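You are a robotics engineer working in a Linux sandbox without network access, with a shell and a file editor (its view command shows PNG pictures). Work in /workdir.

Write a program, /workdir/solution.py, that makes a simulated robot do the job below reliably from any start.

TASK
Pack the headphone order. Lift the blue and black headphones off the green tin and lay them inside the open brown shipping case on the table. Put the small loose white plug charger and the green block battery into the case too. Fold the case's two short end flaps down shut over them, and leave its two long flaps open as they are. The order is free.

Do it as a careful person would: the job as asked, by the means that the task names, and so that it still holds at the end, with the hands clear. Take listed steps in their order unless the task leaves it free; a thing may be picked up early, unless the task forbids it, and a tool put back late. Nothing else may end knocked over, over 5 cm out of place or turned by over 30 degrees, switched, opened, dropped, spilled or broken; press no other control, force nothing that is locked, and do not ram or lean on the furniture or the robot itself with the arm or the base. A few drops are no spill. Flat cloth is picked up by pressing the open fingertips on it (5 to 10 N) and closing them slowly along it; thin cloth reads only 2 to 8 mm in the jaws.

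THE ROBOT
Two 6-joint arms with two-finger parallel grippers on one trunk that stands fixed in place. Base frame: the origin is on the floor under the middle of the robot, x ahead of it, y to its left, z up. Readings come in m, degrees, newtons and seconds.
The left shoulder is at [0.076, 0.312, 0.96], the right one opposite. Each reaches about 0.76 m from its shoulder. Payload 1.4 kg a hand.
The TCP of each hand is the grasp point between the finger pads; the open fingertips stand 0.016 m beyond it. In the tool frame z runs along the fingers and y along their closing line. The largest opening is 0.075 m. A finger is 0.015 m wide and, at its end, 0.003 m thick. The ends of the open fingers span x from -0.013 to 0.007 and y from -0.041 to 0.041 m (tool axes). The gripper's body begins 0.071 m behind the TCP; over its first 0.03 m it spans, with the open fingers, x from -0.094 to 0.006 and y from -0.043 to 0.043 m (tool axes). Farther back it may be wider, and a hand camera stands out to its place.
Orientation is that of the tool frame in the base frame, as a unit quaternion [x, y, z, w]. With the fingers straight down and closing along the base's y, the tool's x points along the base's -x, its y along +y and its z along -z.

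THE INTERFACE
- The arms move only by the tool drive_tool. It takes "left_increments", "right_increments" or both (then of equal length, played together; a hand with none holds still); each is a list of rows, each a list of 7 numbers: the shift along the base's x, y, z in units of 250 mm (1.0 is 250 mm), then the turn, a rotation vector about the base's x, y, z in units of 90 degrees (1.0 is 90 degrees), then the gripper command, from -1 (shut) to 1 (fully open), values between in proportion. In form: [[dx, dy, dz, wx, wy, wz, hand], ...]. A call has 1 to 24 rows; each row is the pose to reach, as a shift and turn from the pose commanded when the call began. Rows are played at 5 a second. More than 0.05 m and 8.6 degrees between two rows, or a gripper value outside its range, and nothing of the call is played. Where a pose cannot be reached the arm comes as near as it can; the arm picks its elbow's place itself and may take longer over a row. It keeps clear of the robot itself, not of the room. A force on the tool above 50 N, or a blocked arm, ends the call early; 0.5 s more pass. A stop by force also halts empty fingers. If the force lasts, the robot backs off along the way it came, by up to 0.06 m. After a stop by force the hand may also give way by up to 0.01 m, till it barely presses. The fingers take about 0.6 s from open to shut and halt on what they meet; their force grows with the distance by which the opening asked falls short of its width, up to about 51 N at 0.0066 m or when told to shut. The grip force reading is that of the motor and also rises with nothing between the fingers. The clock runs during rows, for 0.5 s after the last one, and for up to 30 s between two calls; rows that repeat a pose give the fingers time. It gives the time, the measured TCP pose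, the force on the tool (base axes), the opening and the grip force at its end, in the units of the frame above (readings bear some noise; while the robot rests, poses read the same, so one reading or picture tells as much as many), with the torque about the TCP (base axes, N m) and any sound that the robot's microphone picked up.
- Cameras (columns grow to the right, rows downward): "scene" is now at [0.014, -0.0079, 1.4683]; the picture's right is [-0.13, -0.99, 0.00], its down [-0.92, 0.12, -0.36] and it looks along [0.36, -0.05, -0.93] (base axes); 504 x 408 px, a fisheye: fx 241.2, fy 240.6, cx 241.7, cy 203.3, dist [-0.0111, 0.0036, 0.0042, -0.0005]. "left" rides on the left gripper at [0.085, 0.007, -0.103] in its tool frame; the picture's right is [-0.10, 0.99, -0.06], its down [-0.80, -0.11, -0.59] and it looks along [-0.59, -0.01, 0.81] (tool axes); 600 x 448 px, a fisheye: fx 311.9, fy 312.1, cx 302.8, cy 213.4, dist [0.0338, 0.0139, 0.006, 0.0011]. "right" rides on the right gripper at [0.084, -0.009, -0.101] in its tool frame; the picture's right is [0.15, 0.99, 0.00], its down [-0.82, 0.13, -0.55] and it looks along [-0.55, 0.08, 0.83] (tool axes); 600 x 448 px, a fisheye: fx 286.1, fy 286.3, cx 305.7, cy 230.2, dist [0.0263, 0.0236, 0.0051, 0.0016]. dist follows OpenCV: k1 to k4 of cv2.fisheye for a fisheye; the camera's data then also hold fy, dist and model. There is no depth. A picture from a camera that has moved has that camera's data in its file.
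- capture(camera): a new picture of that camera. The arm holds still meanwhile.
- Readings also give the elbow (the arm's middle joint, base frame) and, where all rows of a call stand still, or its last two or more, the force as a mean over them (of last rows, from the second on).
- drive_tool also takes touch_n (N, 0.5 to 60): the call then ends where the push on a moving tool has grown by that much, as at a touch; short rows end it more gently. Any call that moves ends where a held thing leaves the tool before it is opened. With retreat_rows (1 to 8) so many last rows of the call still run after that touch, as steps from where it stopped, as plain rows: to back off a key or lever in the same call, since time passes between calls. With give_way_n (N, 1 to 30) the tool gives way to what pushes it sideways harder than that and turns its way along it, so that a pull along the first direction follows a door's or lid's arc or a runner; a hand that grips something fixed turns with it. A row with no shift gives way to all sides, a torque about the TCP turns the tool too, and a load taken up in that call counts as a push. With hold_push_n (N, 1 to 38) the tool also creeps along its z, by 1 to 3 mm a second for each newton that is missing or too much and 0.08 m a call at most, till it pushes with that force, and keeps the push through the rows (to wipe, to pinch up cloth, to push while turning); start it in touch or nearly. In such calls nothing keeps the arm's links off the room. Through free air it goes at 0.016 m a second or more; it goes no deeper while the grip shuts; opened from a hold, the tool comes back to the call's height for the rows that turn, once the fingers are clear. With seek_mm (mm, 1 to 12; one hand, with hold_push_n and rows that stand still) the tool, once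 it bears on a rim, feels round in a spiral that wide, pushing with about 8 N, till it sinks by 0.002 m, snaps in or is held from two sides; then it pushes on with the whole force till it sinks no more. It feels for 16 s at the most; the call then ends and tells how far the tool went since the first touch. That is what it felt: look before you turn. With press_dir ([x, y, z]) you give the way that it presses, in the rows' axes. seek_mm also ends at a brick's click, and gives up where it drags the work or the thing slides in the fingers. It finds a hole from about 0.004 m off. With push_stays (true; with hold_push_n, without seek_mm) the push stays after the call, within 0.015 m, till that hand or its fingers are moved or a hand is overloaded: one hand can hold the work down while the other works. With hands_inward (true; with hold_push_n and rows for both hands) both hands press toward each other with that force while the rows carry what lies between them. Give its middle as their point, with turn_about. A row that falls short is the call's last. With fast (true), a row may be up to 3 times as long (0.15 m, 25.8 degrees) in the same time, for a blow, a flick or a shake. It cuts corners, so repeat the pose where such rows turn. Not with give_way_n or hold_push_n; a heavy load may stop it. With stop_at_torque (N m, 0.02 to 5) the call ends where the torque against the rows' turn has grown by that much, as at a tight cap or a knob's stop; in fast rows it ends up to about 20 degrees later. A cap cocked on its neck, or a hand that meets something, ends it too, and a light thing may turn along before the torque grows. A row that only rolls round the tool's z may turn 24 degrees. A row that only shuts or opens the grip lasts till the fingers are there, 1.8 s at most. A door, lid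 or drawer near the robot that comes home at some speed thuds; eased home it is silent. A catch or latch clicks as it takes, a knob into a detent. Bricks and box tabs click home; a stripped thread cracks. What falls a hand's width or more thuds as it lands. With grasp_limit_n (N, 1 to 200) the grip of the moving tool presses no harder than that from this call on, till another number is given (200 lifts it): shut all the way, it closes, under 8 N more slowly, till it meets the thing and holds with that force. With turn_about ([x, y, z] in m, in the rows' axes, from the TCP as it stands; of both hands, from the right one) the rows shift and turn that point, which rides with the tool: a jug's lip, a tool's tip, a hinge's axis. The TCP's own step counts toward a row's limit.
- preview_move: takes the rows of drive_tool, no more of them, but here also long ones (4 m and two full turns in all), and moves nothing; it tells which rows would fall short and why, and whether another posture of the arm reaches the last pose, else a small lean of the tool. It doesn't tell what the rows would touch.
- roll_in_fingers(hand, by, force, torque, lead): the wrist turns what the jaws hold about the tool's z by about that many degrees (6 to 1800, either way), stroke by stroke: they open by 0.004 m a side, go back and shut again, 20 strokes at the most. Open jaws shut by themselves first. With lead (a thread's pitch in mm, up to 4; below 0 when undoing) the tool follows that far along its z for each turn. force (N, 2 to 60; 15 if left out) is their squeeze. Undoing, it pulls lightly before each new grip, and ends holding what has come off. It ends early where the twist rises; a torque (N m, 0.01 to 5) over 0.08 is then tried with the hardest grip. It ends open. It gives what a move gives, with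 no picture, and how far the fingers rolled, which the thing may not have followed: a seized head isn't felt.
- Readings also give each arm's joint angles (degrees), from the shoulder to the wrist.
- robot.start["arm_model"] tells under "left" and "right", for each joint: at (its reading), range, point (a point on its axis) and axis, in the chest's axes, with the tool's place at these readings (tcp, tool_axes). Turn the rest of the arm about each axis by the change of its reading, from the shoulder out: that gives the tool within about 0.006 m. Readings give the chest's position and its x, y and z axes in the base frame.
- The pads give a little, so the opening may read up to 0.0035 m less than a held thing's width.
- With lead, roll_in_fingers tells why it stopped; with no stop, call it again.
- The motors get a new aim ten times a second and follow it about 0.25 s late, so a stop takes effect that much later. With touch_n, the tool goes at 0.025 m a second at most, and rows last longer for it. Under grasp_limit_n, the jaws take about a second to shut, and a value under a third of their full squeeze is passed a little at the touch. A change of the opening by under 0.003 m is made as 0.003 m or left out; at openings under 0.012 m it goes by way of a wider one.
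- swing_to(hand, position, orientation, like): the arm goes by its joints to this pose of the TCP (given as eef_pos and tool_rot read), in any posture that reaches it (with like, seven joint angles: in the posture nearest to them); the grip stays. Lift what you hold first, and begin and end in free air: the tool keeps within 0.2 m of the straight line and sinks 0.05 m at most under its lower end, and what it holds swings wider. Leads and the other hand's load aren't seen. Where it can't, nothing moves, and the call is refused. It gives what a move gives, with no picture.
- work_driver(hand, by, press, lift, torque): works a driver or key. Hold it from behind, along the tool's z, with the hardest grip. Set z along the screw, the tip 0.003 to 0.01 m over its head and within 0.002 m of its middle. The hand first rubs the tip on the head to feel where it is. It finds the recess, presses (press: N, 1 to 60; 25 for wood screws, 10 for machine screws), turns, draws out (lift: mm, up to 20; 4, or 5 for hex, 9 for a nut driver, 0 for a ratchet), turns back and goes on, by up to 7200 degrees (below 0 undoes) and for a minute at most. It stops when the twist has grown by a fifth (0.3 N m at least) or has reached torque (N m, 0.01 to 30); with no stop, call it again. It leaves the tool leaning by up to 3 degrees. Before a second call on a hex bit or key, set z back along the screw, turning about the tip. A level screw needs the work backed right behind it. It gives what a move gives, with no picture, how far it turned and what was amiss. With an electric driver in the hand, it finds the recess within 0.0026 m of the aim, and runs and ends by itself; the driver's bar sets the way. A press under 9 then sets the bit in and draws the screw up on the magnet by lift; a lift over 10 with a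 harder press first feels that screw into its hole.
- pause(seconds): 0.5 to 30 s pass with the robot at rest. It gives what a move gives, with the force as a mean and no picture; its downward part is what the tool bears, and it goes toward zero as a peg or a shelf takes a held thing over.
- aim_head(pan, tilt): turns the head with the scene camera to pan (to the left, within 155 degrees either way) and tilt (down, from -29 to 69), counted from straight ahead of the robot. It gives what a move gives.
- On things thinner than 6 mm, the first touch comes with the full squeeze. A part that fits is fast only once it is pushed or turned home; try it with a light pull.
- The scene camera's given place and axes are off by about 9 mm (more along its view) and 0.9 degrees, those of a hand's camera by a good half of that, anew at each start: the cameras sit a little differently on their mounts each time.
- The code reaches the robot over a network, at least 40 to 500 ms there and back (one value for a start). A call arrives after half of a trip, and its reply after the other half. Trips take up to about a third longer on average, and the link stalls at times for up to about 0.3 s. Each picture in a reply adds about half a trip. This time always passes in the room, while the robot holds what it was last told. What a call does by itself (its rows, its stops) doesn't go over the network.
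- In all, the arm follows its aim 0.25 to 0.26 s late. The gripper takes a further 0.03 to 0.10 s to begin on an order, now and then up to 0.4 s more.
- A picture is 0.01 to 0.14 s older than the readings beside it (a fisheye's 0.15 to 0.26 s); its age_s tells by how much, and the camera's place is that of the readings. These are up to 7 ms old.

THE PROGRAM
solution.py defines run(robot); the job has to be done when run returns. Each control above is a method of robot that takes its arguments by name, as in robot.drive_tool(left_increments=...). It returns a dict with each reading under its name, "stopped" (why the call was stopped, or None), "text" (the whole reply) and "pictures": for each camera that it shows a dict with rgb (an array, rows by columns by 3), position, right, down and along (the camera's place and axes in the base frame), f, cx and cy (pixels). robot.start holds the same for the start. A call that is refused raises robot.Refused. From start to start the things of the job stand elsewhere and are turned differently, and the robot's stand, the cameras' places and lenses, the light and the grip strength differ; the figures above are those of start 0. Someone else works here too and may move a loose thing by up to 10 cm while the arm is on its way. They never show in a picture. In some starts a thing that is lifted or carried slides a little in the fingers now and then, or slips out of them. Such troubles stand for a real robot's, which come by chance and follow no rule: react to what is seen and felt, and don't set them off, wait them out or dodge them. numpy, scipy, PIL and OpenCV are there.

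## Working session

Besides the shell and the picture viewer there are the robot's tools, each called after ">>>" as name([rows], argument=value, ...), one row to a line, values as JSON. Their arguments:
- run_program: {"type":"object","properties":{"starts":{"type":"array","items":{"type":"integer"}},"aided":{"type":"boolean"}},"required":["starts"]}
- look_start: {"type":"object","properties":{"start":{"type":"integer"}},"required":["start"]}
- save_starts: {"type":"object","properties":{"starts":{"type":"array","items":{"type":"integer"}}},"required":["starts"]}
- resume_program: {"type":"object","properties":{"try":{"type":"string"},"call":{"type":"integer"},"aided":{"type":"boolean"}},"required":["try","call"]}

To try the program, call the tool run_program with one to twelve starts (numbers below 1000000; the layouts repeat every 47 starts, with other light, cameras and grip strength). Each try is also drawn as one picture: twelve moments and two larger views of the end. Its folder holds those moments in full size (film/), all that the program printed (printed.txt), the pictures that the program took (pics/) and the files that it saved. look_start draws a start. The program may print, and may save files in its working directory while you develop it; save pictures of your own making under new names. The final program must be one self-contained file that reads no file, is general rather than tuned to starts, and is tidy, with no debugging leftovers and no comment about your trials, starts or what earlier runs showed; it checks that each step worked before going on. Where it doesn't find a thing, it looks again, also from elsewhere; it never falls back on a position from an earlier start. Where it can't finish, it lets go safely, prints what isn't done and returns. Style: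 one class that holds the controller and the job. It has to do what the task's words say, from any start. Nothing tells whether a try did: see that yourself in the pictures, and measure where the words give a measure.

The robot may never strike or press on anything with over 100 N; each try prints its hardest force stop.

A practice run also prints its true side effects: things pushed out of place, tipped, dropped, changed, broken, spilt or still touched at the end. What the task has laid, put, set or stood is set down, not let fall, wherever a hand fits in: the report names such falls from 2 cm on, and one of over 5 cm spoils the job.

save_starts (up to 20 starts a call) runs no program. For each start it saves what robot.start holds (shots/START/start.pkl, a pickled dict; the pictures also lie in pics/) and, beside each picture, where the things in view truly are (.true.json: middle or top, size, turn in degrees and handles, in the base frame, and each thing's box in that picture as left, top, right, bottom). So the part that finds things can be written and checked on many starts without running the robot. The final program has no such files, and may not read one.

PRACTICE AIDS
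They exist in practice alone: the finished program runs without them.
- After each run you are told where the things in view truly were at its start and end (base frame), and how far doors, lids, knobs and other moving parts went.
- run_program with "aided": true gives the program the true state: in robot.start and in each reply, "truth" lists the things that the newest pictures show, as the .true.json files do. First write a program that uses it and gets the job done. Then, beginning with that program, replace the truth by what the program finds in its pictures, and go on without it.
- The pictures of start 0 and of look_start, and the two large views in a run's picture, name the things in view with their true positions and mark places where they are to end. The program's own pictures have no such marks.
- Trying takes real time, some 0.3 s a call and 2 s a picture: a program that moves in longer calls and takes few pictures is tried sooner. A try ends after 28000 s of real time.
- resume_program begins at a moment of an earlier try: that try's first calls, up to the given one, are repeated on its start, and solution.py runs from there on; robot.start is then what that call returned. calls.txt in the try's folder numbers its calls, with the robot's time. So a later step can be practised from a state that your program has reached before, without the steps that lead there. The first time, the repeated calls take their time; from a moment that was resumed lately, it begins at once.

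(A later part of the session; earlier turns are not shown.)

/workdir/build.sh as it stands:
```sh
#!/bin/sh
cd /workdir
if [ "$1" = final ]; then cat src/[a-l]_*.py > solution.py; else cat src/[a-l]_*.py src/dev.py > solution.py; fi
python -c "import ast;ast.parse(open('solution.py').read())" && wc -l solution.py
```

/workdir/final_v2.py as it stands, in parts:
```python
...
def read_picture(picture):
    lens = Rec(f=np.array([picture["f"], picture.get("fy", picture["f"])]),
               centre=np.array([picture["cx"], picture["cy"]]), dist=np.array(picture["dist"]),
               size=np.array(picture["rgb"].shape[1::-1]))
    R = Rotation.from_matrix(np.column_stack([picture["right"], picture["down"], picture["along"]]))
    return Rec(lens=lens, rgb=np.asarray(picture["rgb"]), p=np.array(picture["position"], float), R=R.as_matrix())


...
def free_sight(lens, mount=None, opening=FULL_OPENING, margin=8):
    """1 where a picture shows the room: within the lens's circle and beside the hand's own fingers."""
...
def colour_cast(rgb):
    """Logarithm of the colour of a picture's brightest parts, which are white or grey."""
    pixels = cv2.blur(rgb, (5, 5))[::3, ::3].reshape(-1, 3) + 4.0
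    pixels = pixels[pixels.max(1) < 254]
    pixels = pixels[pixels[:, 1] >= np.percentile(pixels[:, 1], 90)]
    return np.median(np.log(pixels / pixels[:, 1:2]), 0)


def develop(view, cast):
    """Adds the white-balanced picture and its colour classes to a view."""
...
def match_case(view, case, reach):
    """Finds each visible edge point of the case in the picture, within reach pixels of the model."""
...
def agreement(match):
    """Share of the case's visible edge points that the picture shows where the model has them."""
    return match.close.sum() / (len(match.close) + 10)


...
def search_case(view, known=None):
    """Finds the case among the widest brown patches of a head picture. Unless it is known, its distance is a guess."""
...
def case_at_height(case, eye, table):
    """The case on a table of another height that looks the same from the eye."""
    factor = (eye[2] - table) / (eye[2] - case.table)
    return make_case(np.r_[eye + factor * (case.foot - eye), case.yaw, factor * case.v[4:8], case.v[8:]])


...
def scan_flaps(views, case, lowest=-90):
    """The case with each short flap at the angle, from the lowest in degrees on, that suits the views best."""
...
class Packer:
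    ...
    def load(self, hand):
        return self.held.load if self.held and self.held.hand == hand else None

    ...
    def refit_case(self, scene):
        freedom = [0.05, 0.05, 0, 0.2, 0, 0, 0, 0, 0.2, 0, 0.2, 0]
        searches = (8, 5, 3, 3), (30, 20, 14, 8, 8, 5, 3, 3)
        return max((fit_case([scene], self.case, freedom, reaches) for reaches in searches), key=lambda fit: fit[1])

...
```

>>> run_program(starts=[206,207,208,209,210,211], aided=false)

```text
start 206: the program ran to its end; ended at 487 s after 213 calls; force stops 0; side effects: none; picture: runs/031_start206/film.png
truly, at the start (base frame, m): headphones middle [0.601, 0.245, 0.813], turned -112.0 degrees; case top [0.571, -0.097, 0.737], turned -4.0 degrees; plug charger middle [0.487, -0.32, 0.742], turned 103.0 degrees; empty shipping case middle [0.571, -0.097, 0.782], turned -4.0 degrees; block battery middle [0.441, -0.269, 0.754], turned -2.0 degrees; empty shipping case right flap middle [0.751, -0.111, 0.864], turned to 54.6 degrees (shut -90.0, open 60.0); empty shipping case left flap middle [0.408, -0.084, 0.88], turned to 29.3 degrees (shut -90.0, open 60.0); biscuit tin lid middle [0.601, 0.245, 0.774], turned -112.0 degrees; biscuit tin middle [0.601, 0.245, 0.755], turned -112.0 degrees; empty shipping case front flap middle [0.559, -0.244, 0.875], turned to 45.1 degrees (shut -90.0, open 60.0); empty shipping case back flap middle [0.582, 0.05, 0.875], turned to 45.1 degrees (shut -90.0, open 60.0); black speaker middle [0.803, 0.297, 0.756], turned -82.0 degrees
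truly, at the end (base frame, m): headphones middle [0.572, -0.111, 0.77], turned 179.0 degrees; case top [0.566, -0.104, 0.737], turned -6.0 degrees; plug charger middle [0.568, -0.115, 0.747], turned 134.0 degrees; empty shipping case middle [0.566, -0.104, 0.781], turned -6.0 degrees; block battery middle [0.657, -0.116, 0.76], turned -86.0 degrees; empty shipping case right flap middle [0.647, -0.112, 0.832], turned to -90.0 degrees (shut -90.0, open 60.0); empty shipping case left flap middle [0.485, -0.096, 0.832], turned to -90.0 degrees (shut -90.0, open 60.0)
truly, parts that move: empty shipping case right flap turns from -90 (shut) to 60 (open) degrees: 54.6 at the start, -90 to 56 on the way, -90 at the end; empty shipping case left flap turns from -90 (shut) to 60 (open) degrees: 29.3 at the start, -90 to 29.7 on the way, -90 at the end; empty shipping case front flap turns from -90 (shut) to 60 (open) degrees: 45.1 at the start, 45.1 to 46.6 on the way, 46.6 at the end; empty shipping case back flap turns from -90 (shut) to 60 (open) degrees: 45.1 at the start, 45.1 to 46.2 on the way, 46.2 at the end; music player plus button slides from 0 (shut) to 1 (open) mm: -0 at the start, -0 to -0 on the way, -0 at the end; spray bottle trigger turns from 0 (shut) to 20 (open) degrees: -0 at the start, -0 to -0 on the way, -0 at the end; sound meter hold button slides from 0 (shut) to 1 (open) mm: -0 at the start, -0 to -0 on the way, -0 at the end; sound meter power button slides from 0 (shut) to 1 (open) mm: -0 at the start, -0 to -0 on the way, -0 at the end
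The order is packed and the end flaps are shut.

start 207: the program ran to its end; ended at 403 s after 193 calls; force stops 0; side effects: none; picture: runs/031_start207/film.png
truly, at the start (base frame, m): headphones middle [0.501, 0.418, 0.905], turned -78.0 degrees; case top [0.477, 0.062, 0.807], turned -97.0 degrees; plug charger middle [0.452, -0.251, 0.813], turned -174.0 degrees; empty shipping case middle [0.477, 0.062, 0.865], turned -97.0 degrees; block battery middle [0.374, -0.192, 0.826], turned -96.0 degrees; empty shipping case right flap middle [0.446, -0.169, 0.967], turned to 57.4 degrees (shut -90.0, open 60.0); empty shipping case left flap middle [0.506, 0.289, 0.974], turned to 51.2 degrees (shut -90.0, open 60.0); biscuit tin lid middle [0.5, 0.418, 0.856], turned -78.0 degrees; biscuit tin middle [0.5, 0.418, 0.83], turned -78.0 degrees; empty shipping case front flap middle [0.289, 0.087, 0.984], turned to 45.2 degrees (shut -90.0, open 60.0); music player minus button middle [0.551, 0.69, 0.817], slid to -0.0 (shut 0.0, open 0.001); music player plus button middle [0.58, 0.693, 0.817], slid to -0.0 (shut 0.0, open 0.001); music player play button middle [0.563, 0.712, 0.817], slid to -0.0 (shut 0.0, open 0.001); empty shipping case back flap middle [0.664, 0.038, 0.984], turned to 45.2 degrees (shut -90.0, open 60.0); music player middle [0.562, 0.726, 0.809], turned 6.0 degrees
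truly, at the end (base frame, m): headphones middle [0.486, 0.012, 0.85], turned -130.0 degrees; case top [0.477, 0.063, 0.807], turned -98.0 degrees; plug charger middle [0.427, 0.071, 0.82], turned -69.0 degrees; empty shipping case middle [0.477, 0.063, 0.865], turned -98.0 degrees; block battery middle [0.526, -0.002, 0.833], turned 151.0 degrees; empty shipping case right flap middle [0.464, -0.041, 0.93], turned to -90.0 degrees (shut -90.0, open 60.0); empty shipping case left flap middle [0.491, 0.166, 0.93], turned to -90.0 degrees (shut -90.0, open 60.0)
truly, parts that move: empty shipping case right flap turns from -90 (shut) to 60 (open) degrees: 57.4 at the start, -90 to 57.8 on the way, -90 at the end; empty shipping case left flap turns from -90 (shut) to 60 (open) degrees: 51.2 at the start, -90 to 51.2 on the way, -90 at the end; empty shipping case front flap turns from -90 (shut) to 60 (open) degrees: 45.2 at the start, 45.2 to 45.9 on the way, 45.9 at the end; music player minus button slides from 0 (shut) to 1 (open) mm: -0 at the start, -0 to -0 on the way, -0 at the end; music player plus button slides from 0 (shut) to 1 (open) mm: -0 at the start, -0 to -0 on the way, -0 at the end; music player play button slides from 0 (shut) to 1 (open) mm: -0 at the start, -0 to -0 on the way, -0 at the end; empty shipping case back flap turns from -90 (shut) to 60 (open) degrees: 45.2 at the start, 45.2 to 45.9 on the way, 45.9 at the end; sound meter power button slides from 0 (shut) to 1 (open) mm: -0 at the start, -0 to -0 on the way, -0 at the end
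The order is packed and the end flaps are shut.

start 208: the program ran to its end; ended at 444 s after 218 calls; force stops 0; side effects: none; picture: runs/031_start208/film.png
truly, at the start (base frame, m): headphones middle [0.565, 0.37, 0.785], turned -70.0 degrees; case top [0.511, 0.104, 0.712], turned 180.0 degrees; plug charger middle [0.593, -0.229, 0.717], turned -68.0 degrees; empty shipping case middle [0.511, 0.104, 0.755], turned 180.0 degrees; block battery middle [0.4, -0.108, 0.729], turned 34.0 degrees; empty shipping case right flap middle [0.354, 0.105, 0.849], turned to 30.0 degrees (shut -90.0, open 60.0); empty shipping case left flap middle [0.684, 0.104, 0.834], turned to 54.4 degrees (shut -90.0, open 60.0); empty shipping case back flap middle [0.511, -0.037, 0.844], turned to 45.0 degrees (shut -90.0, open 60.0); empty shipping case front flap middle [0.511, 0.246, 0.844], turned to 45.1 degrees (shut -90.0, open 60.0); biscuit tin lid middle [0.565, 0.37, 0.748], turned -70.0 degrees
truly, at the end (base frame, m): headphones middle [0.512, 0.085, 0.743], turned -147.0 degrees; case top [0.513, 0.099, 0.712], turned 178.0 degrees; plug charger middle [0.591, 0.14, 0.722], turned 32.0 degrees; empty shipping case middle [0.513, 0.099, 0.755], turned 178.0 degrees; block battery middle [0.528, 0.102, 0.734], turned 80.0 degrees; empty shipping case right flap middle [0.435, 0.102, 0.803], turned to -90.0 degrees (shut -90.0, open 60.0); empty shipping case left flap middle [0.591, 0.097, 0.803], turned to -90.0 degrees (shut -90.0, open 60.0)
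truly, parts that move: empty shipping case right flap turns from -90 (shut) to 60 (open) degrees: 30 at the start, -90 to 30.8 on the way, -90 at the end; empty shipping case left flap turns from -90 (shut) to 60 (open) degrees: 54.4 at the start, -90 to 54.5 on the way, -90 at the end; empty shipping case back flap turns from -90 (shut) to 60 (open) degrees: 45 at the start, 45 to 45.7 on the way, 45.7 at the end; empty shipping case front flap turns from -90 (shut) to 60 (open) degrees: 45.1 at the start, 45.1 to 45.8 on the way, 45.8 at the end; music player play button slides from 0 (shut) to 1 (open) mm: -0 at the start, -0 to -0 on the way, -0 at the end; sound meter hold button slides from 0 (shut) to 1 (open) mm: -0 at the start, -0 to -0 on the way, -0 at the end; sound meter power button slides from 0 (shut) to 1 (open) mm: -0 at the start, -0 to -0 on the way, -0 at the end; music player minus button slides from 0 (shut) to 1 (open) mm: -0 at the start, -0 to -0 on the way, -0 at the end
The order is packed and the end flaps are shut.

start 209: the program ran to its end; ended at 892 s after 395 calls; force stops 0; side effects: case was pushed out of place; picture: runs/031_start209/film.png
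truly, at the start (base frame, m): headphones middle [0.645, 0.224, 0.807], turned -89.0 degrees; case top [0.618, -0.118, 0.729], turned -168.0 degrees; plug charger middle [0.415, -0.267, 0.734], turned 123.0 degrees; empty shipping case middle [0.618, -0.118, 0.775], turned -168.0 degrees; block battery middle [0.398, -0.338, 0.746], turned 171.0 degrees; empty shipping case right flap middle [0.435, -0.158, 0.858], turned to 56.1 degrees (shut -90.0, open 60.0); empty shipping case left flap middle [0.769, -0.084, 0.881], turned to 15.0 degrees (shut -90.0, open 60.0); biscuit tin lid middle [0.644, 0.224, 0.767], turned -89.0 degrees; biscuit tin middle [0.644, 0.224, 0.747], turned -89.0 degrees; empty shipping case front flap middle [0.585, 0.031, 0.871], turned to 45.0 degrees (shut -90.0, open 60.0); empty shipping case back flap middle [0.651, -0.266, 0.87], turned to 45.1 degrees (shut -90.0, open 60.0); music player middle [0.711, 0.492, 0.73], turned -5.0 degrees; black speaker middle [0.813, 0.302, 0.748], turned -80.0 degrees
truly, at the end (base frame, m): headphones middle [0.566, -0.074, 0.762], turned 14.0 degrees; case top [0.573, -0.076, 0.729], turned -157.0 degrees; plug charger middle [0.586, -0.117, 0.74], turned -45.0 degrees; empty shipping case middle [0.573, -0.076, 0.775], turned -157.0 degrees; block battery middle [0.547, -0.041, 0.752], turned -173.0 degrees; empty shipping case right flap middle [0.496, -0.108, 0.827], turned to -90.0 degrees (shut -90.0, open 60.0); empty shipping case left flap middle [0.651, -0.044, 0.827], turned to -90.0 degrees (shut -90.0, open 60.0)
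truly, parts that move: empty shipping case right flap turns from -90 (shut) to 60 (open) degrees: 56.1 at the start, -90 to 57.6 on the way, -90 at the end; empty shipping case left flap turns from -90 (shut) to 60 (open) degrees: 15 at the start, -90 to 15.3 on the way, -90 at the end; empty shipping case front flap turns from -90 (shut) to 60 (open) degrees: 45 at the start, 44.8 to 49.6 on the way, 49.6 at the end; empty shipping case back flap turns from -90 (shut) to 60 (open) degrees: 45.1 at the start, 45.1 to 53.4 on the way, 53.1 at the end; music player minus button slides from 0 (shut) to 1 (open) mm: -0 at the start, -0 to -0 on the way, -0 at the end; music player plus button slides from 0 (shut) to 1 (open) mm: -0 at the start, -0 to -0 on the way, -0 at the end; music player play button slides from 0 (shut) to 1 (open) mm: -0 at the start, -0 to -0 on the way, -0 at the end; sound meter power button slides from 0 (shut) to 1 (open) mm: -0 at the start, -0 to -0 on the way, -0 at the end
Setback: the fingers missed the charger.
Setback: the case is not back in its place.
Setback: the case is not back in its place.
Setback: the case is not back in its place.
Not done: sliding the case back, leaving the case in its place.

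start 210: the program ran to its end; ended at 519 s after 234 calls; force stops 0; side effects: none; picture: runs/031_start210/film.png
truly, at the start (base frame, m): headphones middle [0.547, 0.35, 0.816], turned -98.0 degrees; case top [0.576, -0.003, 0.74], turned 101.0 degrees; plug charger middle [0.594, -0.235, 0.745], turned 116.0 degrees; empty shipping case middle [0.576, -0.003, 0.785], turned 101.0 degrees; block battery middle [0.392, -0.164, 0.758], turned -32.0 degrees; empty shipping case right flap middle [0.545, 0.148, 0.887], turned to 18.7 degrees (shut -90.0, open 60.0); empty shipping case left flap middle [0.605, -0.151, 0.889], turned to 15.0 degrees (shut -90.0, open 60.0); empty shipping case back flap middle [0.431, -0.032, 0.878], turned to 45.0 degrees (shut -90.0, open 60.0); biscuit tin lid middle [0.547, 0.35, 0.778], turned -98.0 degrees; biscuit tin middle [0.547, 0.35, 0.758], turned -98.0 degrees; music player middle [0.622, 0.652, 0.742], turned 1.0 degrees; pine board middle [0.42, 0.851, 0.744], turned -89.0 degrees; black speaker middle [0.747, 0.47, 0.76], turned -74.0 degrees; audio lead middle [0.654, 0.782, 0.741]
truly, at the end (base frame, m): headphones middle [0.594, 0.007, 0.773], turned -17.0 degrees; case top [0.587, 0.008, 0.74], turned 103.0 degrees; plug charger middle [0.596, 0.011, 0.751], turned -76.0 degrees; empty shipping case middle [0.587, 0.008, 0.785], turned 103.0 degrees; block battery middle [0.575, -0.058, 0.764], turned -83.0 degrees; empty shipping case right flap middle [0.569, 0.087, 0.836], turned to -90.0 degrees (shut -90.0, open 60.0); empty shipping case left flap middle [0.605, -0.072, 0.836], turned to -90.0 degrees (shut -90.0, open 60.0)
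truly, parts that move: empty shipping case right flap turns from -90 (shut) to 60 (open) degrees: 18.7 at the start, -90 to 18.9 on the way, -90 at the end; empty shipping case left flap turns from -90 (shut) to 60 (open) degrees: 15 at the start, -90 to 15 on the way, -90 at the end; empty shipping case back flap turns from -90 (shut) to 60 (open) degrees: 45 at the start, 45 to 45.6 on the way, 45.6 at the end; empty shipping case front flap turns from -90 (shut) to 60 (open) degrees: 45.1 at the start, 45.1 to 45.7 on the way, 45.7 at the end; black speaker card slot slides from 0 (shut) to 0 (open) mm: 0 at the start, 0 to 0 on the way, 0 at the end; music player minus button slides from 0 (shut) to 1 (open) mm: -0 at the start, -0 to -0 on the way, -0 at the end; music player plus button slides from 0 (shut) to 1 (open) mm: -0 at the start, -0 to -0 on the way, -0 at the end; music player play button slides from 0 (shut) to 1 (open) mm: -0 at the start, -0 to -0 on the way, -0 at the end
The order is packed and the end flaps are shut.

start 211: the program ran to its end; ended at 550 s after 226 calls; force stops 0; side effects: none; picture: runs/031_start211/film.png
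truly, at the start (base frame, m): headphones middle [0.653, 0.277, 0.8], turned -98.0 degrees; case top [0.592, -0.03, 0.722], turned 174.0 degrees; plug charger middle [0.464, -0.228, 0.729], turned -78.0 degrees; empty shipping case middle [0.592, -0.03, 0.768], turned 174.0 degrees; block battery middle [0.451, -0.306, 0.739], turned 32.0 degrees; empty shipping case right flap middle [0.415, -0.01, 0.861], turned to 42.9 degrees (shut -90.0, open 60.0); empty shipping case left flap middle [0.773, -0.049, 0.856], turned to 49.3 degrees (shut -90.0, open 60.0); empty shipping case back flap middle [0.575, -0.18, 0.863], turned to 45.0 degrees (shut -90.0, open 60.0); empty shipping case front flap middle [0.608, 0.121, 0.863], turned to 45.0 degrees (shut -90.0, open 60.0); biscuit tin lid middle [0.653, 0.277, 0.76], turned -98.0 degrees
truly, at the end (base frame, m): headphones middle [0.621, -0.049, 0.755], turned -25.0 degrees; plug charger middle [0.614, -0.024, 0.734], turned -162.0 degrees; empty shipping case middle [0.589, -0.04, 0.768], turned 170.0 degrees; block battery middle [0.582, -0.085, 0.745], turned -145.0 degrees; empty shipping case right flap middle [0.507, -0.025, 0.82], turned to -90.0 degrees (shut -90.0, open 60.0); empty shipping case left flap middle [0.671, -0.055, 0.82], turned to -90.0 degrees (shut -90.0, open 60.0)
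truly, parts that move: empty shipping case right flap turns from -90 (shut) to 60 (open) degrees: 42.9 at the start, -90 to 44.9 on the way, -90 at the end; empty shipping case left flap turns from -90 (shut) to 60 (open) degrees: 49.3 at the start, -90 to 49.5 on the way, -90 at the end; empty shipping case back flap turns from -90 (shut) to 60 (open) degrees: 45 at the start, 45 to 45.9 on the way, 45.9 at the end; empty shipping case front flap turns from -90 (shut) to 60 (open) degrees: 45 at the start, 45 to 45.5 on the way, 45.5 at the end; music player minus button slides from 0 (shut) to 1 (open) mm: -0 at the start, -0 to -0 on the way, -0 at the end; music player plus button slides from 0 (shut) to 1 (open) mm: -0 at the start, -0 to -0 on the way, -0 at the end; music player play button slides from 0 (shut) to 1 (open) mm: -0 at the start, -0 to -0 on the way, -0 at the end; spray bottle trigger turns from 0 (shut) to 20 (open) degrees: -0 at the start, -0 to -0 on the way, -0 at the end
The order is packed and the end flaps are shut.
```

View /workdir/runs/031_start209/film.png

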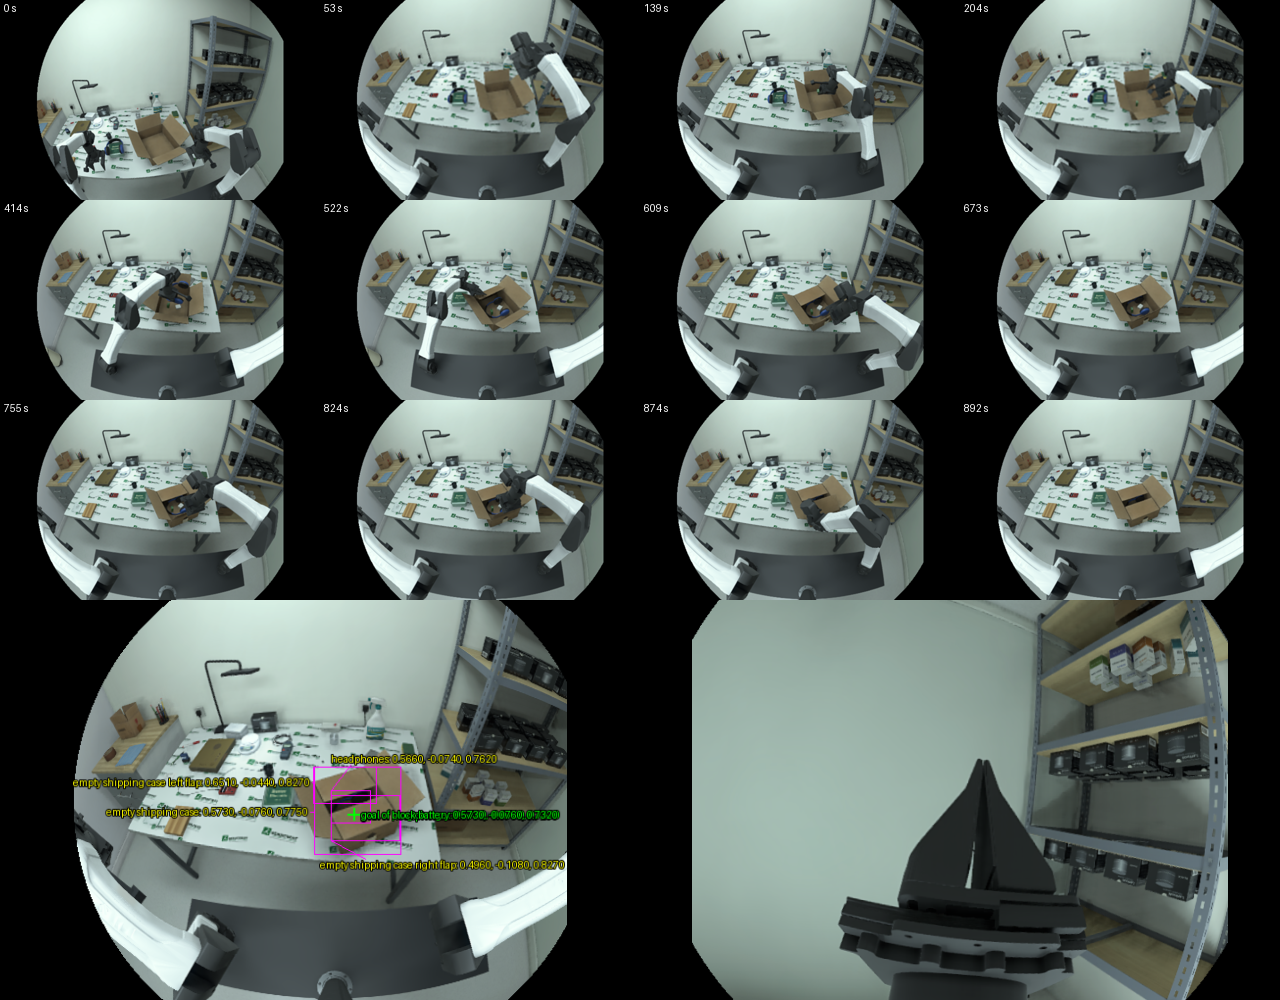

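```bash
cd /workdir && ./build.sh && cat tools/t_tows.py
```

```text
2144 solution.py
from lib import *
import re
for run in sys.argv[1:]:
    try: L=open(f'/workdir/runs/{run}/log.txt').read().split('\n'); D=pickle.load(open(f'/workdir/runs/{run}/views.pkl','rb'))
    except Exception: continue
    for i,l in enumerate(L):
        if l.startswith('> tow'):
            goal=np.array(re.search(r'\[(.*?)\]',l)[1].split(),float); k=i; offs=[]; on=False; n0=None
            while not L[k].startswith(('> check_case','!')):
                if L[k].startswith('> set_grip'): on=' 25' in L[k]
                m=re.match(r'   #(\d+)',L[k])
                if m and on: n0=n0 or int(m[1])
                if on and 'off [' in L[k]: offs.append(round(norm(np.array(re.search(r'\[(.*?)\]',L[k])[1].split(),float))))
                k+=1
            if not n0: continue
            a=true_case([d for d in D if d['n']<n0][-1]['T']); b=true_case([d for d in D if d['n']>n0][0]['T'])
            w=lambda d: np.r_[d[:2]*1000,np.degrees((d[3]+np.pi/2)%np.pi-np.pi/2)].round().astype(int)
            print(run,'move',w(goal-a.v[:4]),'miss',w(goal-b.v[:4]),'off',offs,'flaps',np.degrees(b.v[8:]-a.v[8:]).round().astype(int),l.split(']')[1])
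```

>>> run_program(starts=[209,162], aided=true)

```text
start 209: the program ran to its end; ended at 622 s after 269 calls; force stops 0; side effects: none; picture: runs/032_start209/film.png
truly, at the start (base frame, m): headphones middle [0.645, 0.224, 0.807], turned -89.0 degrees; case top [0.618, -0.118, 0.729], turned -168.0 degrees; plug charger middle [0.415, -0.267, 0.734], turned 123.0 degrees; empty shipping case middle [0.618, -0.118, 0.775], turned -168.0 degrees; block battery middle [0.398, -0.338, 0.746], turned 171.0 degrees; empty shipping case right flap middle [0.435, -0.158, 0.858], turned to 56.1 degrees (shut -90.0, open 60.0); empty shipping case left flap middle [0.769, -0.084, 0.881], turned to 15.0 degrees (shut -90.0, open 60.0); biscuit tin lid middle [0.644, 0.224, 0.767], turned -89.0 degrees; biscuit tin middle [0.644, 0.224, 0.747], turned -89.0 degrees; empty shipping case front flap middle [0.585, 0.031, 0.871], turned to 45.0 degrees (shut -90.0, open 60.0); empty shipping case back flap middle [0.651, -0.266, 0.87], turned to 45.1 degrees (shut -90.0, open 60.0); music player middle [0.711, 0.492, 0.73], turned -5.0 degrees; black speaker middle [0.813, 0.302, 0.748], turned -80.0 degrees
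truly, at the end (base frame, m): headphones middle [0.655, -0.099, 0.762], turned -2.0 degrees; plug charger middle [0.551, -0.076, 0.74], turned 104.0 degrees; empty shipping case middle [0.613, -0.123, 0.775], turned -170.0 degrees; block battery middle [0.665, -0.101, 0.752], turned 99.0 degrees; empty shipping case right flap middle [0.531, -0.138, 0.827], turned to -90.0 degrees (shut -90.0, open 60.0); empty shipping case left flap middle [0.696, -0.108, 0.827], turned to -90.0 degrees (shut -90.0, open 60.0)
truly, parts that move: empty shipping case right flap turns from -90 (shut) to 60 (open) degrees: 56.1 at the start, -90 to 57.4 on the way, -90 at the end; empty shipping case left flap turns from -90 (shut) to 60 (open) degrees: 15 at the start, -90 to 15.1 on the way, -90 at the end; empty shipping case front flap turns from -90 (shut) to 60 (open) degrees: 45 at the start, 45 to 45.8 on the way, 45.8 at the end; empty shipping case back flap turns from -90 (shut) to 60 (open) degrees: 45.1 at the start, 45.1 to 46.4 on the way, 46.4 at the end; music player minus button slides from 0 (shut) to 1 (open) mm: -0 at the start, -0 to -0 on the way, -0 at the end; music player plus button slides from 0 (shut) to 1 (open) mm: -0 at the start, -0 to -0 on the way, -0 at the end; music player play button slides from 0 (shut) to 1 (open) mm: -0 at the start, -0 to -0 on the way, -0 at the end; spray bottle trigger turns from 0 (shut) to 20 (open) degrees: -0 at the start, -0 to -0 on the way, -0 at the end
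Setback: the charger cannot be seen where expected.
The order is packed and the end flaps are shut.

start 162: the program ran to its end; ended at 473 s after 227 calls; force stops 0; side effects: none; picture: runs/032_start162/film.png
truly, at the start (base frame, m): headphones middle [0.645, 0.224, 0.807], turned -89.0 degrees; case top [0.618, -0.118, 0.729], turned -168.0 degrees; plug charger middle [0.415, -0.267, 0.734], turned 123.0 degrees; empty shipping case middle [0.618, -0.118, 0.775], turned -168.0 degrees; block battery middle [0.398, -0.338, 0.746], turned 171.0 degrees; empty shipping case right flap middle [0.435, -0.158, 0.858], turned to 56.0 degrees (shut -90.0, open 60.0); empty shipping case left flap middle [0.769, -0.084, 0.881], turned to 15.0 degrees (shut -90.0, open 60.0); biscuit tin lid middle [0.644, 0.224, 0.767], turned -89.0 degrees; biscuit tin middle [0.644, 0.224, 0.747], turned -89.0 degrees; empty shipping case front flap middle [0.585, 0.031, 0.87], turned to 45.1 degrees (shut -90.0, open 60.0); empty shipping case back flap middle [0.651, -0.266, 0.871], turned to 45.1 degrees (shut -90.0, open 60.0); music player middle [0.711, 0.492, 0.73], turned -5.0 degrees; black speaker middle [0.813, 0.302, 0.748], turned -80.0 degrees
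truly, at the end (base frame, m): headphones middle [0.587, -0.123, 0.762], turned -173.0 degrees; case top [0.616, -0.101, 0.729], turned -165.0 degrees; plug charger middle [0.586, -0.052, 0.74], turned 98.0 degrees; empty shipping case middle [0.616, -0.101, 0.775], turned -165.0 degrees; block battery middle [0.714, -0.109, 0.752], turned 105.0 degrees; empty shipping case right flap middle [0.535, -0.123, 0.827], turned to -90.0 degrees (shut -90.0, open 60.0); empty shipping case left flap middle [0.697, -0.08, 0.827], turned to -90.0 degrees (shut -90.0, open 60.0)
truly, parts that move: empty shipping case right flap turns from -90 (shut) to 60 (open) degrees: 56 at the start, -90 to 57.8 on the way, -90 at the end; empty shipping case left flap turns from -90 (shut) to 60 (open) degrees: 15 at the start, -90 to 15 on the way, -90 at the end; empty shipping case front flap turns from -90 (shut) to 60 (open) degrees: 45.1 at the start, 44.9 to 45.5 on the way, 45.5 at the end; empty shipping case back flap turns from -90 (shut) to 60 (open) degrees: 45.1 at the start, 45.1 to 45.9 on the way, 45.9 at the end; music player minus button slides from 0 (shut) to 1 (open) mm: -0 at the start, -0 to -0 on the way, -0 at the end; spray bottle trigger turns from 0 (shut) to 20 (open) degrees: -0 at the start, -0 to -0 on the way, -0 at the end; music player plus button slides from 0 (shut) to 1 (open) mm: -0 at the start, -0 to -0 on the way, -0 at the end; music player play button slides from 0 (shut) to 1 (open) mm: -0 at the start, -0 to -0 on the way, -0 at the end
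The order is packed and the end flaps are shut.
```

```bash
cd /workdir && cat > tools/t_track.py <<'E'
import os; os.environ['OPENBLAS_NUM_THREADS']='1'
import json,sys,glob
sys.path.insert(0,'/workdir')
from final_v2 import *
from PIL import Image
np.set_printoptions(precision=3,suppress=True,linewidth=200)
run_,z=sys.argv[1],float(sys.argv[2]); case=None
calls=[l.split() for l in open(f'runs/{run_}/calls.txt')]; caps=[c for c in calls if c[3]=='capture']
files=sorted(f for f in glob.glob(f'runs/{run_}/pics/*.json') if '/000_' not in f)
print(len(caps),len(files))
for f,c in zip(files,caps):
    if 'scene' not in f: continue
    d=json.load(open(f)); d['rgb']=np.array(Image.open(f[:-4]+'png').convert('RGB')); v=read_picture(d)
    develop(v,colour_cast(v.rgb)); v.free=free_sight(v.lens)
    if case is None: k,q=search_case(v); k=case_at_height(k,v.p,z)
    else:
        s=Packer.__new__(Packer); s.case=case; k,q=s.refit_case(v)
        if q<0.7: k,q=max((k,q),search_case(v,case),key=lambda x:x[1])
        if q>0.7: k=scan_flaps([v],k); q=agreement(match_case(v,k,3))
    if q>0.75: case=k
    print(f.split('/')[-1][:3],'call',c[0],c[1],k.v[:2],np.degrees(k.v[[3,8,10]]).round(),round(q,2))
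E
python tools/t_track.py 031_start209 0.725; cd tools; python t_tows.py 032_start209 032_start162
```

```text
66 66
009 call 7 16.6 [ 0.616 -0.11 ] [13. 18. 55.] 0.94
060 call 45 115.2 [ 0.616 -0.11 ] [13. 14. 56.] 0.93
074 call 57 138.5 [ 0.617 -0.11 ] [13. 16. 58.] 0.68
091 call 71 167.9 [ 0.616 -0.111] [13. 14. 56.] 0.93
105 call 83 192.4 [ 0.616 -0.11 ] [13. 14. 56.] 0.94
131 call 106 279.4 [ 0.62  -0.107] [12. 15. 19.] 0.64
145 call 119 309.3 [ 0.58 -0.05] [-9. 14. 51.] 0.92
149 call 123 318.3 [ 0.58 -0.05] [-9. 14. 51.] 0.92
163 call 136 345.0 [ 0.58 -0.05] [-9. 15. 51.] 0.63
189 call 160 393.9 [ 0.581 -0.05 ] [-9. 14. 51.] 0.93
200 call 171 414.5 [ 0.58 -0.05] [-9. 16. 51.] 0.61
218 call 188 459.4 [ 0.581 -0.05 ] [-9. 15. 51.] 0.54
233 call 202 489.5 [ 0.546 -0.06 ] [32. 14. 45.] 0.91
238 call 207 504.1 [ 0.546 -0.06 ] [32. 14. 46.] 0.93
244 call 213 512.4 [ 0.546 -0.061] [ 32. -12.  45.] 0.91
247 call 216 517.9 [ 0.546 -0.06 ] [ 31. -37.  45.] 0.92
250 call 219 521.7 [ 0.546 -0.059] [ 32. -61.  46.] 0.87
257 call 226 539.3 [ 0.546 -0.059] [ 32. -89.  46.] 0.91
260 call 229 544.5 [ 0.546 -0.061] [ 31. -88.  45.] 0.9
270 call 239 566.7 [ 0.546 -0.06 ] [ 31. -89.  41.] 0.89
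274 call 243 575.0 [ 0.546 -0.06 ] [ 31. -88.  41.] 0.88
284 call 253 599.9 [ 0.547 -0.061] [ 31. -89.  24.] 0.88
288 call 257 608.6 [ 0.547 -0.059] [ 32. -88.  23.] 0.73
300 call 269 635.1 [ 0.546 -0.06 ] [ 31. -88.  17.] 0.89
303 call 272 638.8 [ 0.547 -0.06 ] [ 31. -88.  18.] 0.88
307 call 276 647.2 [ 0.547 -0.06 ] [ 31. -89.  18.] 0.67
319 call 288 673.0 [ 0.56  -0.065] [ 26. -87.  21.] 0.92
323 call 292 681.3 [ 0.561 -0.065] [ 26. -89.  24.] 0.68
335 call 304 708.2 [ 0.568 -0.069] [ 23. -88.  21.] 0.95
339 call 308 716.7 [ 0.568 -0.069] [ 23. -88.  22.] 0.69
351 call 320 743.3 [ 0.568 -0.069] [ 23. -88.  19.] 0.95
354 call 323 746.6 [ 0.568 -0.069] [ 23. -87.  19.] 0.96
358 call 327 755.1 [ 0.568 -0.069] [ 23. -87.  22.] 0.74
370 call 339 781.0 [ 0.568 -0.069] [ 23. -87.  12.] 0.92
374 call 343 789.3 [ 0.568 -0.069] [ 23. -44.  11.] 0.78
386 call 355 815.5 [ 0.569 -0.069] [ 22. -87.  15.] 0.93
390 call 359 823.8 [ 0.569 -0.069] [ 22. -86.  19.] 0.72
402 call 371 849.4 [ 0.57 -0.07] [ 22. -87.  15.] 0.94
406 call 375 859.6 [ 0.569 -0.07 ] [ 23. -87.  16.] 0.77
412 call 381 867.8 [ 0.569 -0.069] [ 22. -87.  27.] 0.8
415 call 384 871.0 [ 0.569 -0.069] [ 22. -87.  26.] 0.81
418 call 387 874.4 [ 0.569 -0.068] [ 22. -86.  22.] 0.66
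426 call 395 891.4 [ 0.57 -0.07] [ 23. -88. -88.] 0.93
032_start209 move [  3  73 -11] miss [-3 15  3] off [16, 13, 6, 2] flaps [-5  0  0  0] 
032_start209 move [-102   45  -12] miss [-1  2  1] off [6, 3, 1, 1] flaps [0 0 0 0] 
032_start209 move [  98 -101   27] miss [8 6 2] off [13, 8, 6, 2] flaps [1 0 0 0] 
032_start162 move [-147  104  -11] miss [-8 -5  0] off [8, 3, 1] flaps [-17   0   0   0] 
032_start162 move [ 137 -110   10] miss [ -1 -18  -3] off [9, 5, 5, 1] flaps [1 0 0 0] 
```

```bash
cd /workdir && sed -n 226,257p runs/031_start209/calls.txt | tr '\n' ';' && cat > /tmp/probe.py <<'E'
import numpy as np
def show(r):
    if 't' in r:
        for h in ('left','right'): print(r['t'],h, r[h+'_eef_pos'], r[h+'_tool_rot'], r[h+'_contact_force'], r[h+'_wrist_torque'], r[h+'_opening'], r[h+'_grasp_force'], r[h+'_joint angles'], r['stopped'])
    t=r.get('truth')
    if t:
        for x in (t['things'] if isinstance(t,dict) else t):
            if x['name']=='empty shipping case': print('  ',{k:v for k,v in x.items() if k not in('box',)})
def run(robot):
    show(robot.start)
    show(robot.capture(camera='scene'))
E
cp /tmp/probe.py solution.py
```

```text
226 539.3 s capture;227 543.1 s drive_tool;228 544.3 s pause;229 544.5 s capture;230 546.8 s drive_tool;231 548.7 s drive_tool;232 552.3 s drive_tool;233 554.6 s drive_tool;234 557.7 s drive_tool;235 559.1 s drive_tool;236 561.9 s drive_tool;237 565.4 s drive_tool;238 566.5 s pause;239 566.7 s capture;240 572.8 s drive_tool;241 573.6 s drive_tool;242 574.8 s pause;243 575.0 s capture;244 577.2 s drive_tool;245 579.3 s drive_tool;246 582.6 s drive_tool;247 585.3 s drive_tool;248 588.9 s drive_tool;249 590.4 s drive_tool;250 592.9 s drive_tool;251 598.6 s drive_tool;252 599.8 s pause;253 599.9 s capture;254 606.2 s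 drive_tool;255 607.3 s drive_tool;256 608.5 s pause;257 608.6 s capture;
```

>>> resume_program(try="031_start209", call=232, aided=true)

```text
start 209: the program ran to its end; ended at 553 s after 1 calls; force stops 0; side effects: case was pushed out of place; case right is still touched; picture: runs/033_start209/film.png
truly, at the start (base frame, m): headphones middle [0.645, 0.224, 0.807], turned -89.0 degrees; case top [0.618, -0.118, 0.729], turned -168.0 degrees; plug charger middle [0.415, -0.267, 0.734], turned 123.0 degrees; empty shipping case middle [0.618, -0.118, 0.775], turned -168.0 degrees; block battery middle [0.398, -0.338, 0.746], turned 171.0 degrees; empty shipping case right flap middle [0.435, -0.158, 0.858], turned to 56.1 degrees (shut -90.0, open 60.0); empty shipping case left flap middle [0.769, -0.084, 0.881], turned to 15.0 degrees (shut -90.0, open 60.0); biscuit tin lid middle [0.644, 0.224, 0.767], turned -89.0 degrees; biscuit tin middle [0.644, 0.224, 0.747], turned -89.0 degrees; empty shipping case front flap middle [0.585, 0.031, 0.871], turned to 45.0 degrees (shut -90.0, open 60.0); empty shipping case back flap middle [0.651, -0.266, 0.87], turned to 45.1 degrees (shut -90.0, open 60.0); music player middle [0.711, 0.492, 0.73], turned -5.0 degrees; black speaker middle [0.813, 0.302, 0.748], turned -80.0 degrees
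truly, at the end (base frame, m): headphones middle [0.54, -0.066, 0.762], turned 22.0 degrees; case top [0.546, -0.066, 0.729], turned -149.0 degrees; plug charger middle [0.565, -0.105, 0.74], turned -37.0 degrees; empty shipping case middle [0.546, -0.066, 0.775], turned -149.0 degrees; block battery middle [0.515, -0.035, 0.752], turned -164.0 degrees; empty shipping case right flap middle [0.392, -0.159, 0.867], turned to 44.9 degrees (shut -90.0, open 60.0); empty shipping case left flap middle [0.618, -0.022, 0.827], turned to -90.0 degrees (shut -90.0, open 60.0); empty shipping case front flap middle [0.467, 0.064, 0.871], turned to 45.1 degrees (shut -90.0, open 60.0); empty shipping case back flap middle [0.627, -0.2, 0.865], turned to 52.5 degrees (shut -90.0, open 60.0)
truly, parts that move: empty shipping case right flap turns from -90 (shut) to 60 (open) degrees: 56.1 at the start, 44.9 to 57.6 on the way, 44.9 at the end; empty shipping case left flap turns from -90 (shut) to 60 (open) degrees: 15 at the start, -90 to 15.3 on the way, -90 at the end; empty shipping case front flap turns from -90 (shut) to 60 (open) degrees: 45 at the start, 44.8 to 45.2 on the way, 45.1 at the end; empty shipping case back flap turns from -90 (shut) to 60 (open) degrees: 45.1 at the start, 45.1 to 52.5 on the way, 52.5 at the end
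552.3 left [0.109, 0.4712, 1.2054] [-0.544, 0.702, 0.272, 0.369] [-3.2, 1.9, 2.2] [0.1, -0.03, -0.05] 0.0 0.1 [-74.6, -36.2, 0.0, 84.7, 77.0, 89.7, 1.1] None
552.3 right [0.3857, -0.1652, 0.869] [0.463, 0.808, 0.31, 0.191] [-0.3, -1.2, 0.3] [0.0, -0.05, 0.01] 0.0022 25.8 [9.7, 0.6, 0.0, 147.4, -9.2, 77.3, 74.2] None
   {'name': 'empty shipping case', 'centre': [0.546, -0.066, 0.775], 'size': [0.284, 0.229, 0.103], 'yaw': -149.0, 'tilt': 0, 'foot_top_z': [0.723, 0.826]}
   {'name': 'empty shipping case', 'centre': [0.546, -0.066, 0.775], 'size': [0.284, 0.229, 0.103], 'yaw': -149.0, 'tilt': 0, 'foot_top_z': [0.723, 0.826]}
```

>>> resume_program(try="031_start209", call=233, aided=true)

```text
start 209: the program ran to its end; ended at 555 s after 1 calls; force stops 0; side effects: case was pushed out of place; case right is still touched; picture: runs/034_start209/film.png
truly, at the start (base frame, m): headphones middle [0.645, 0.224, 0.807], turned -89.0 degrees; case top [0.618, -0.118, 0.729], turned -168.0 degrees; plug charger middle [0.415, -0.267, 0.734], turned 123.0 degrees; empty shipping case middle [0.618, -0.118, 0.775], turned -168.0 degrees; block battery middle [0.398, -0.338, 0.746], turned 171.0 degrees; empty shipping case right flap middle [0.435, -0.158, 0.858], turned to 56.1 degrees (shut -90.0, open 60.0); empty shipping case left flap middle [0.769, -0.084, 0.881], turned to 15.0 degrees (shut -90.0, open 60.0); biscuit tin lid middle [0.644, 0.224, 0.767], turned -89.0 degrees; biscuit tin middle [0.644, 0.224, 0.747], turned -89.0 degrees; empty shipping case front flap middle [0.585, 0.031, 0.871], turned to 45.0 degrees (shut -90.0, open 60.0); empty shipping case back flap middle [0.651, -0.266, 0.87], turned to 45.1 degrees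 (shut -90.0, open 60.0); music player middle [0.711, 0.492, 0.73], turned -5.0 degrees; black speaker middle [0.813, 0.302, 0.748], turned -80.0 degrees
truly, at the end (base frame, m): headphones middle [0.541, -0.066, 0.762], turned 22.0 degrees; case top [0.546, -0.066, 0.729], turned -149.0 degrees; plug charger middle [0.566, -0.105, 0.74], turned -37.0 degrees; empty shipping case middle [0.546, -0.066, 0.775], turned -149.0 degrees; block battery middle [0.516, -0.035, 0.752], turned -164.0 degrees; empty shipping case right flap middle [0.395, -0.157, 0.87], turned to 40.5 degrees (shut -90.0, open 60.0); empty shipping case left flap middle [0.618, -0.022, 0.827], turned to -90.0 degrees (shut -90.0, open 60.0); empty shipping case front flap middle [0.467, 0.064, 0.871], turned to 45.1 degrees (shut -90.0, open 60.0); empty shipping case back flap middle [0.627, -0.2, 0.865], turned to 52.5 degrees (shut -90.0, open 60.0)
truly, parts that move: empty shipping case right flap turns from -90 (shut) to 60 (open) degrees: 56.1 at the start, 40.4 to 56.1 on the way, 40.5 at the end; empty shipping case left flap turns from -90 (shut) to 60 (open) degrees: 15 at the start, -90 to 15 on the way, -90 at the end; empty shipping case front flap turns from -90 (shut) to 60 (open) degrees: 45 at the start, 45 to 45.1 on the way, 45.1 at the end; empty shipping case back flap turns from -90 (shut) to 60 (open) degrees: 45.1 at the start, 45.1 to 52.5 on the way, 52.5 at the end
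554.6 left [0.1089, 0.4712, 1.2053] [-0.544, 0.702, 0.272, 0.369] [-3.1, 1.9, 2.2] [0.05, -0.02, -0.12] 0.0 0.1 [-74.6, -36.2, 0.0, 84.7, 77.0, 89.7, 1.1] None
554.6 right [0.3948, -0.1618, 0.8652] [0.543, 0.782, 0.231, 0.2] [-30.0, -14.3, 24.4] [-0.54, -0.44, 0.5] 0.0048 25.7 [15.9, 1.8, 0.0, 141.4, 1.2, 91.0, 85.2] None
   {'name': 'empty shipping case', 'centre': [0.546, -0.066, 0.775], 'size': [0.284, 0.229, 0.103], 'yaw': -149.0, 'tilt': 0, 'foot_top_z': [0.723, 0.826]}
   {'name': 'empty shipping case', 'centre': [0.546, -0.066, 0.775], 'size': [0.284, 0.229, 0.103], 'yaw': -149.0, 'tilt': 0, 'foot_top_z': [0.723, 0.826]}
```

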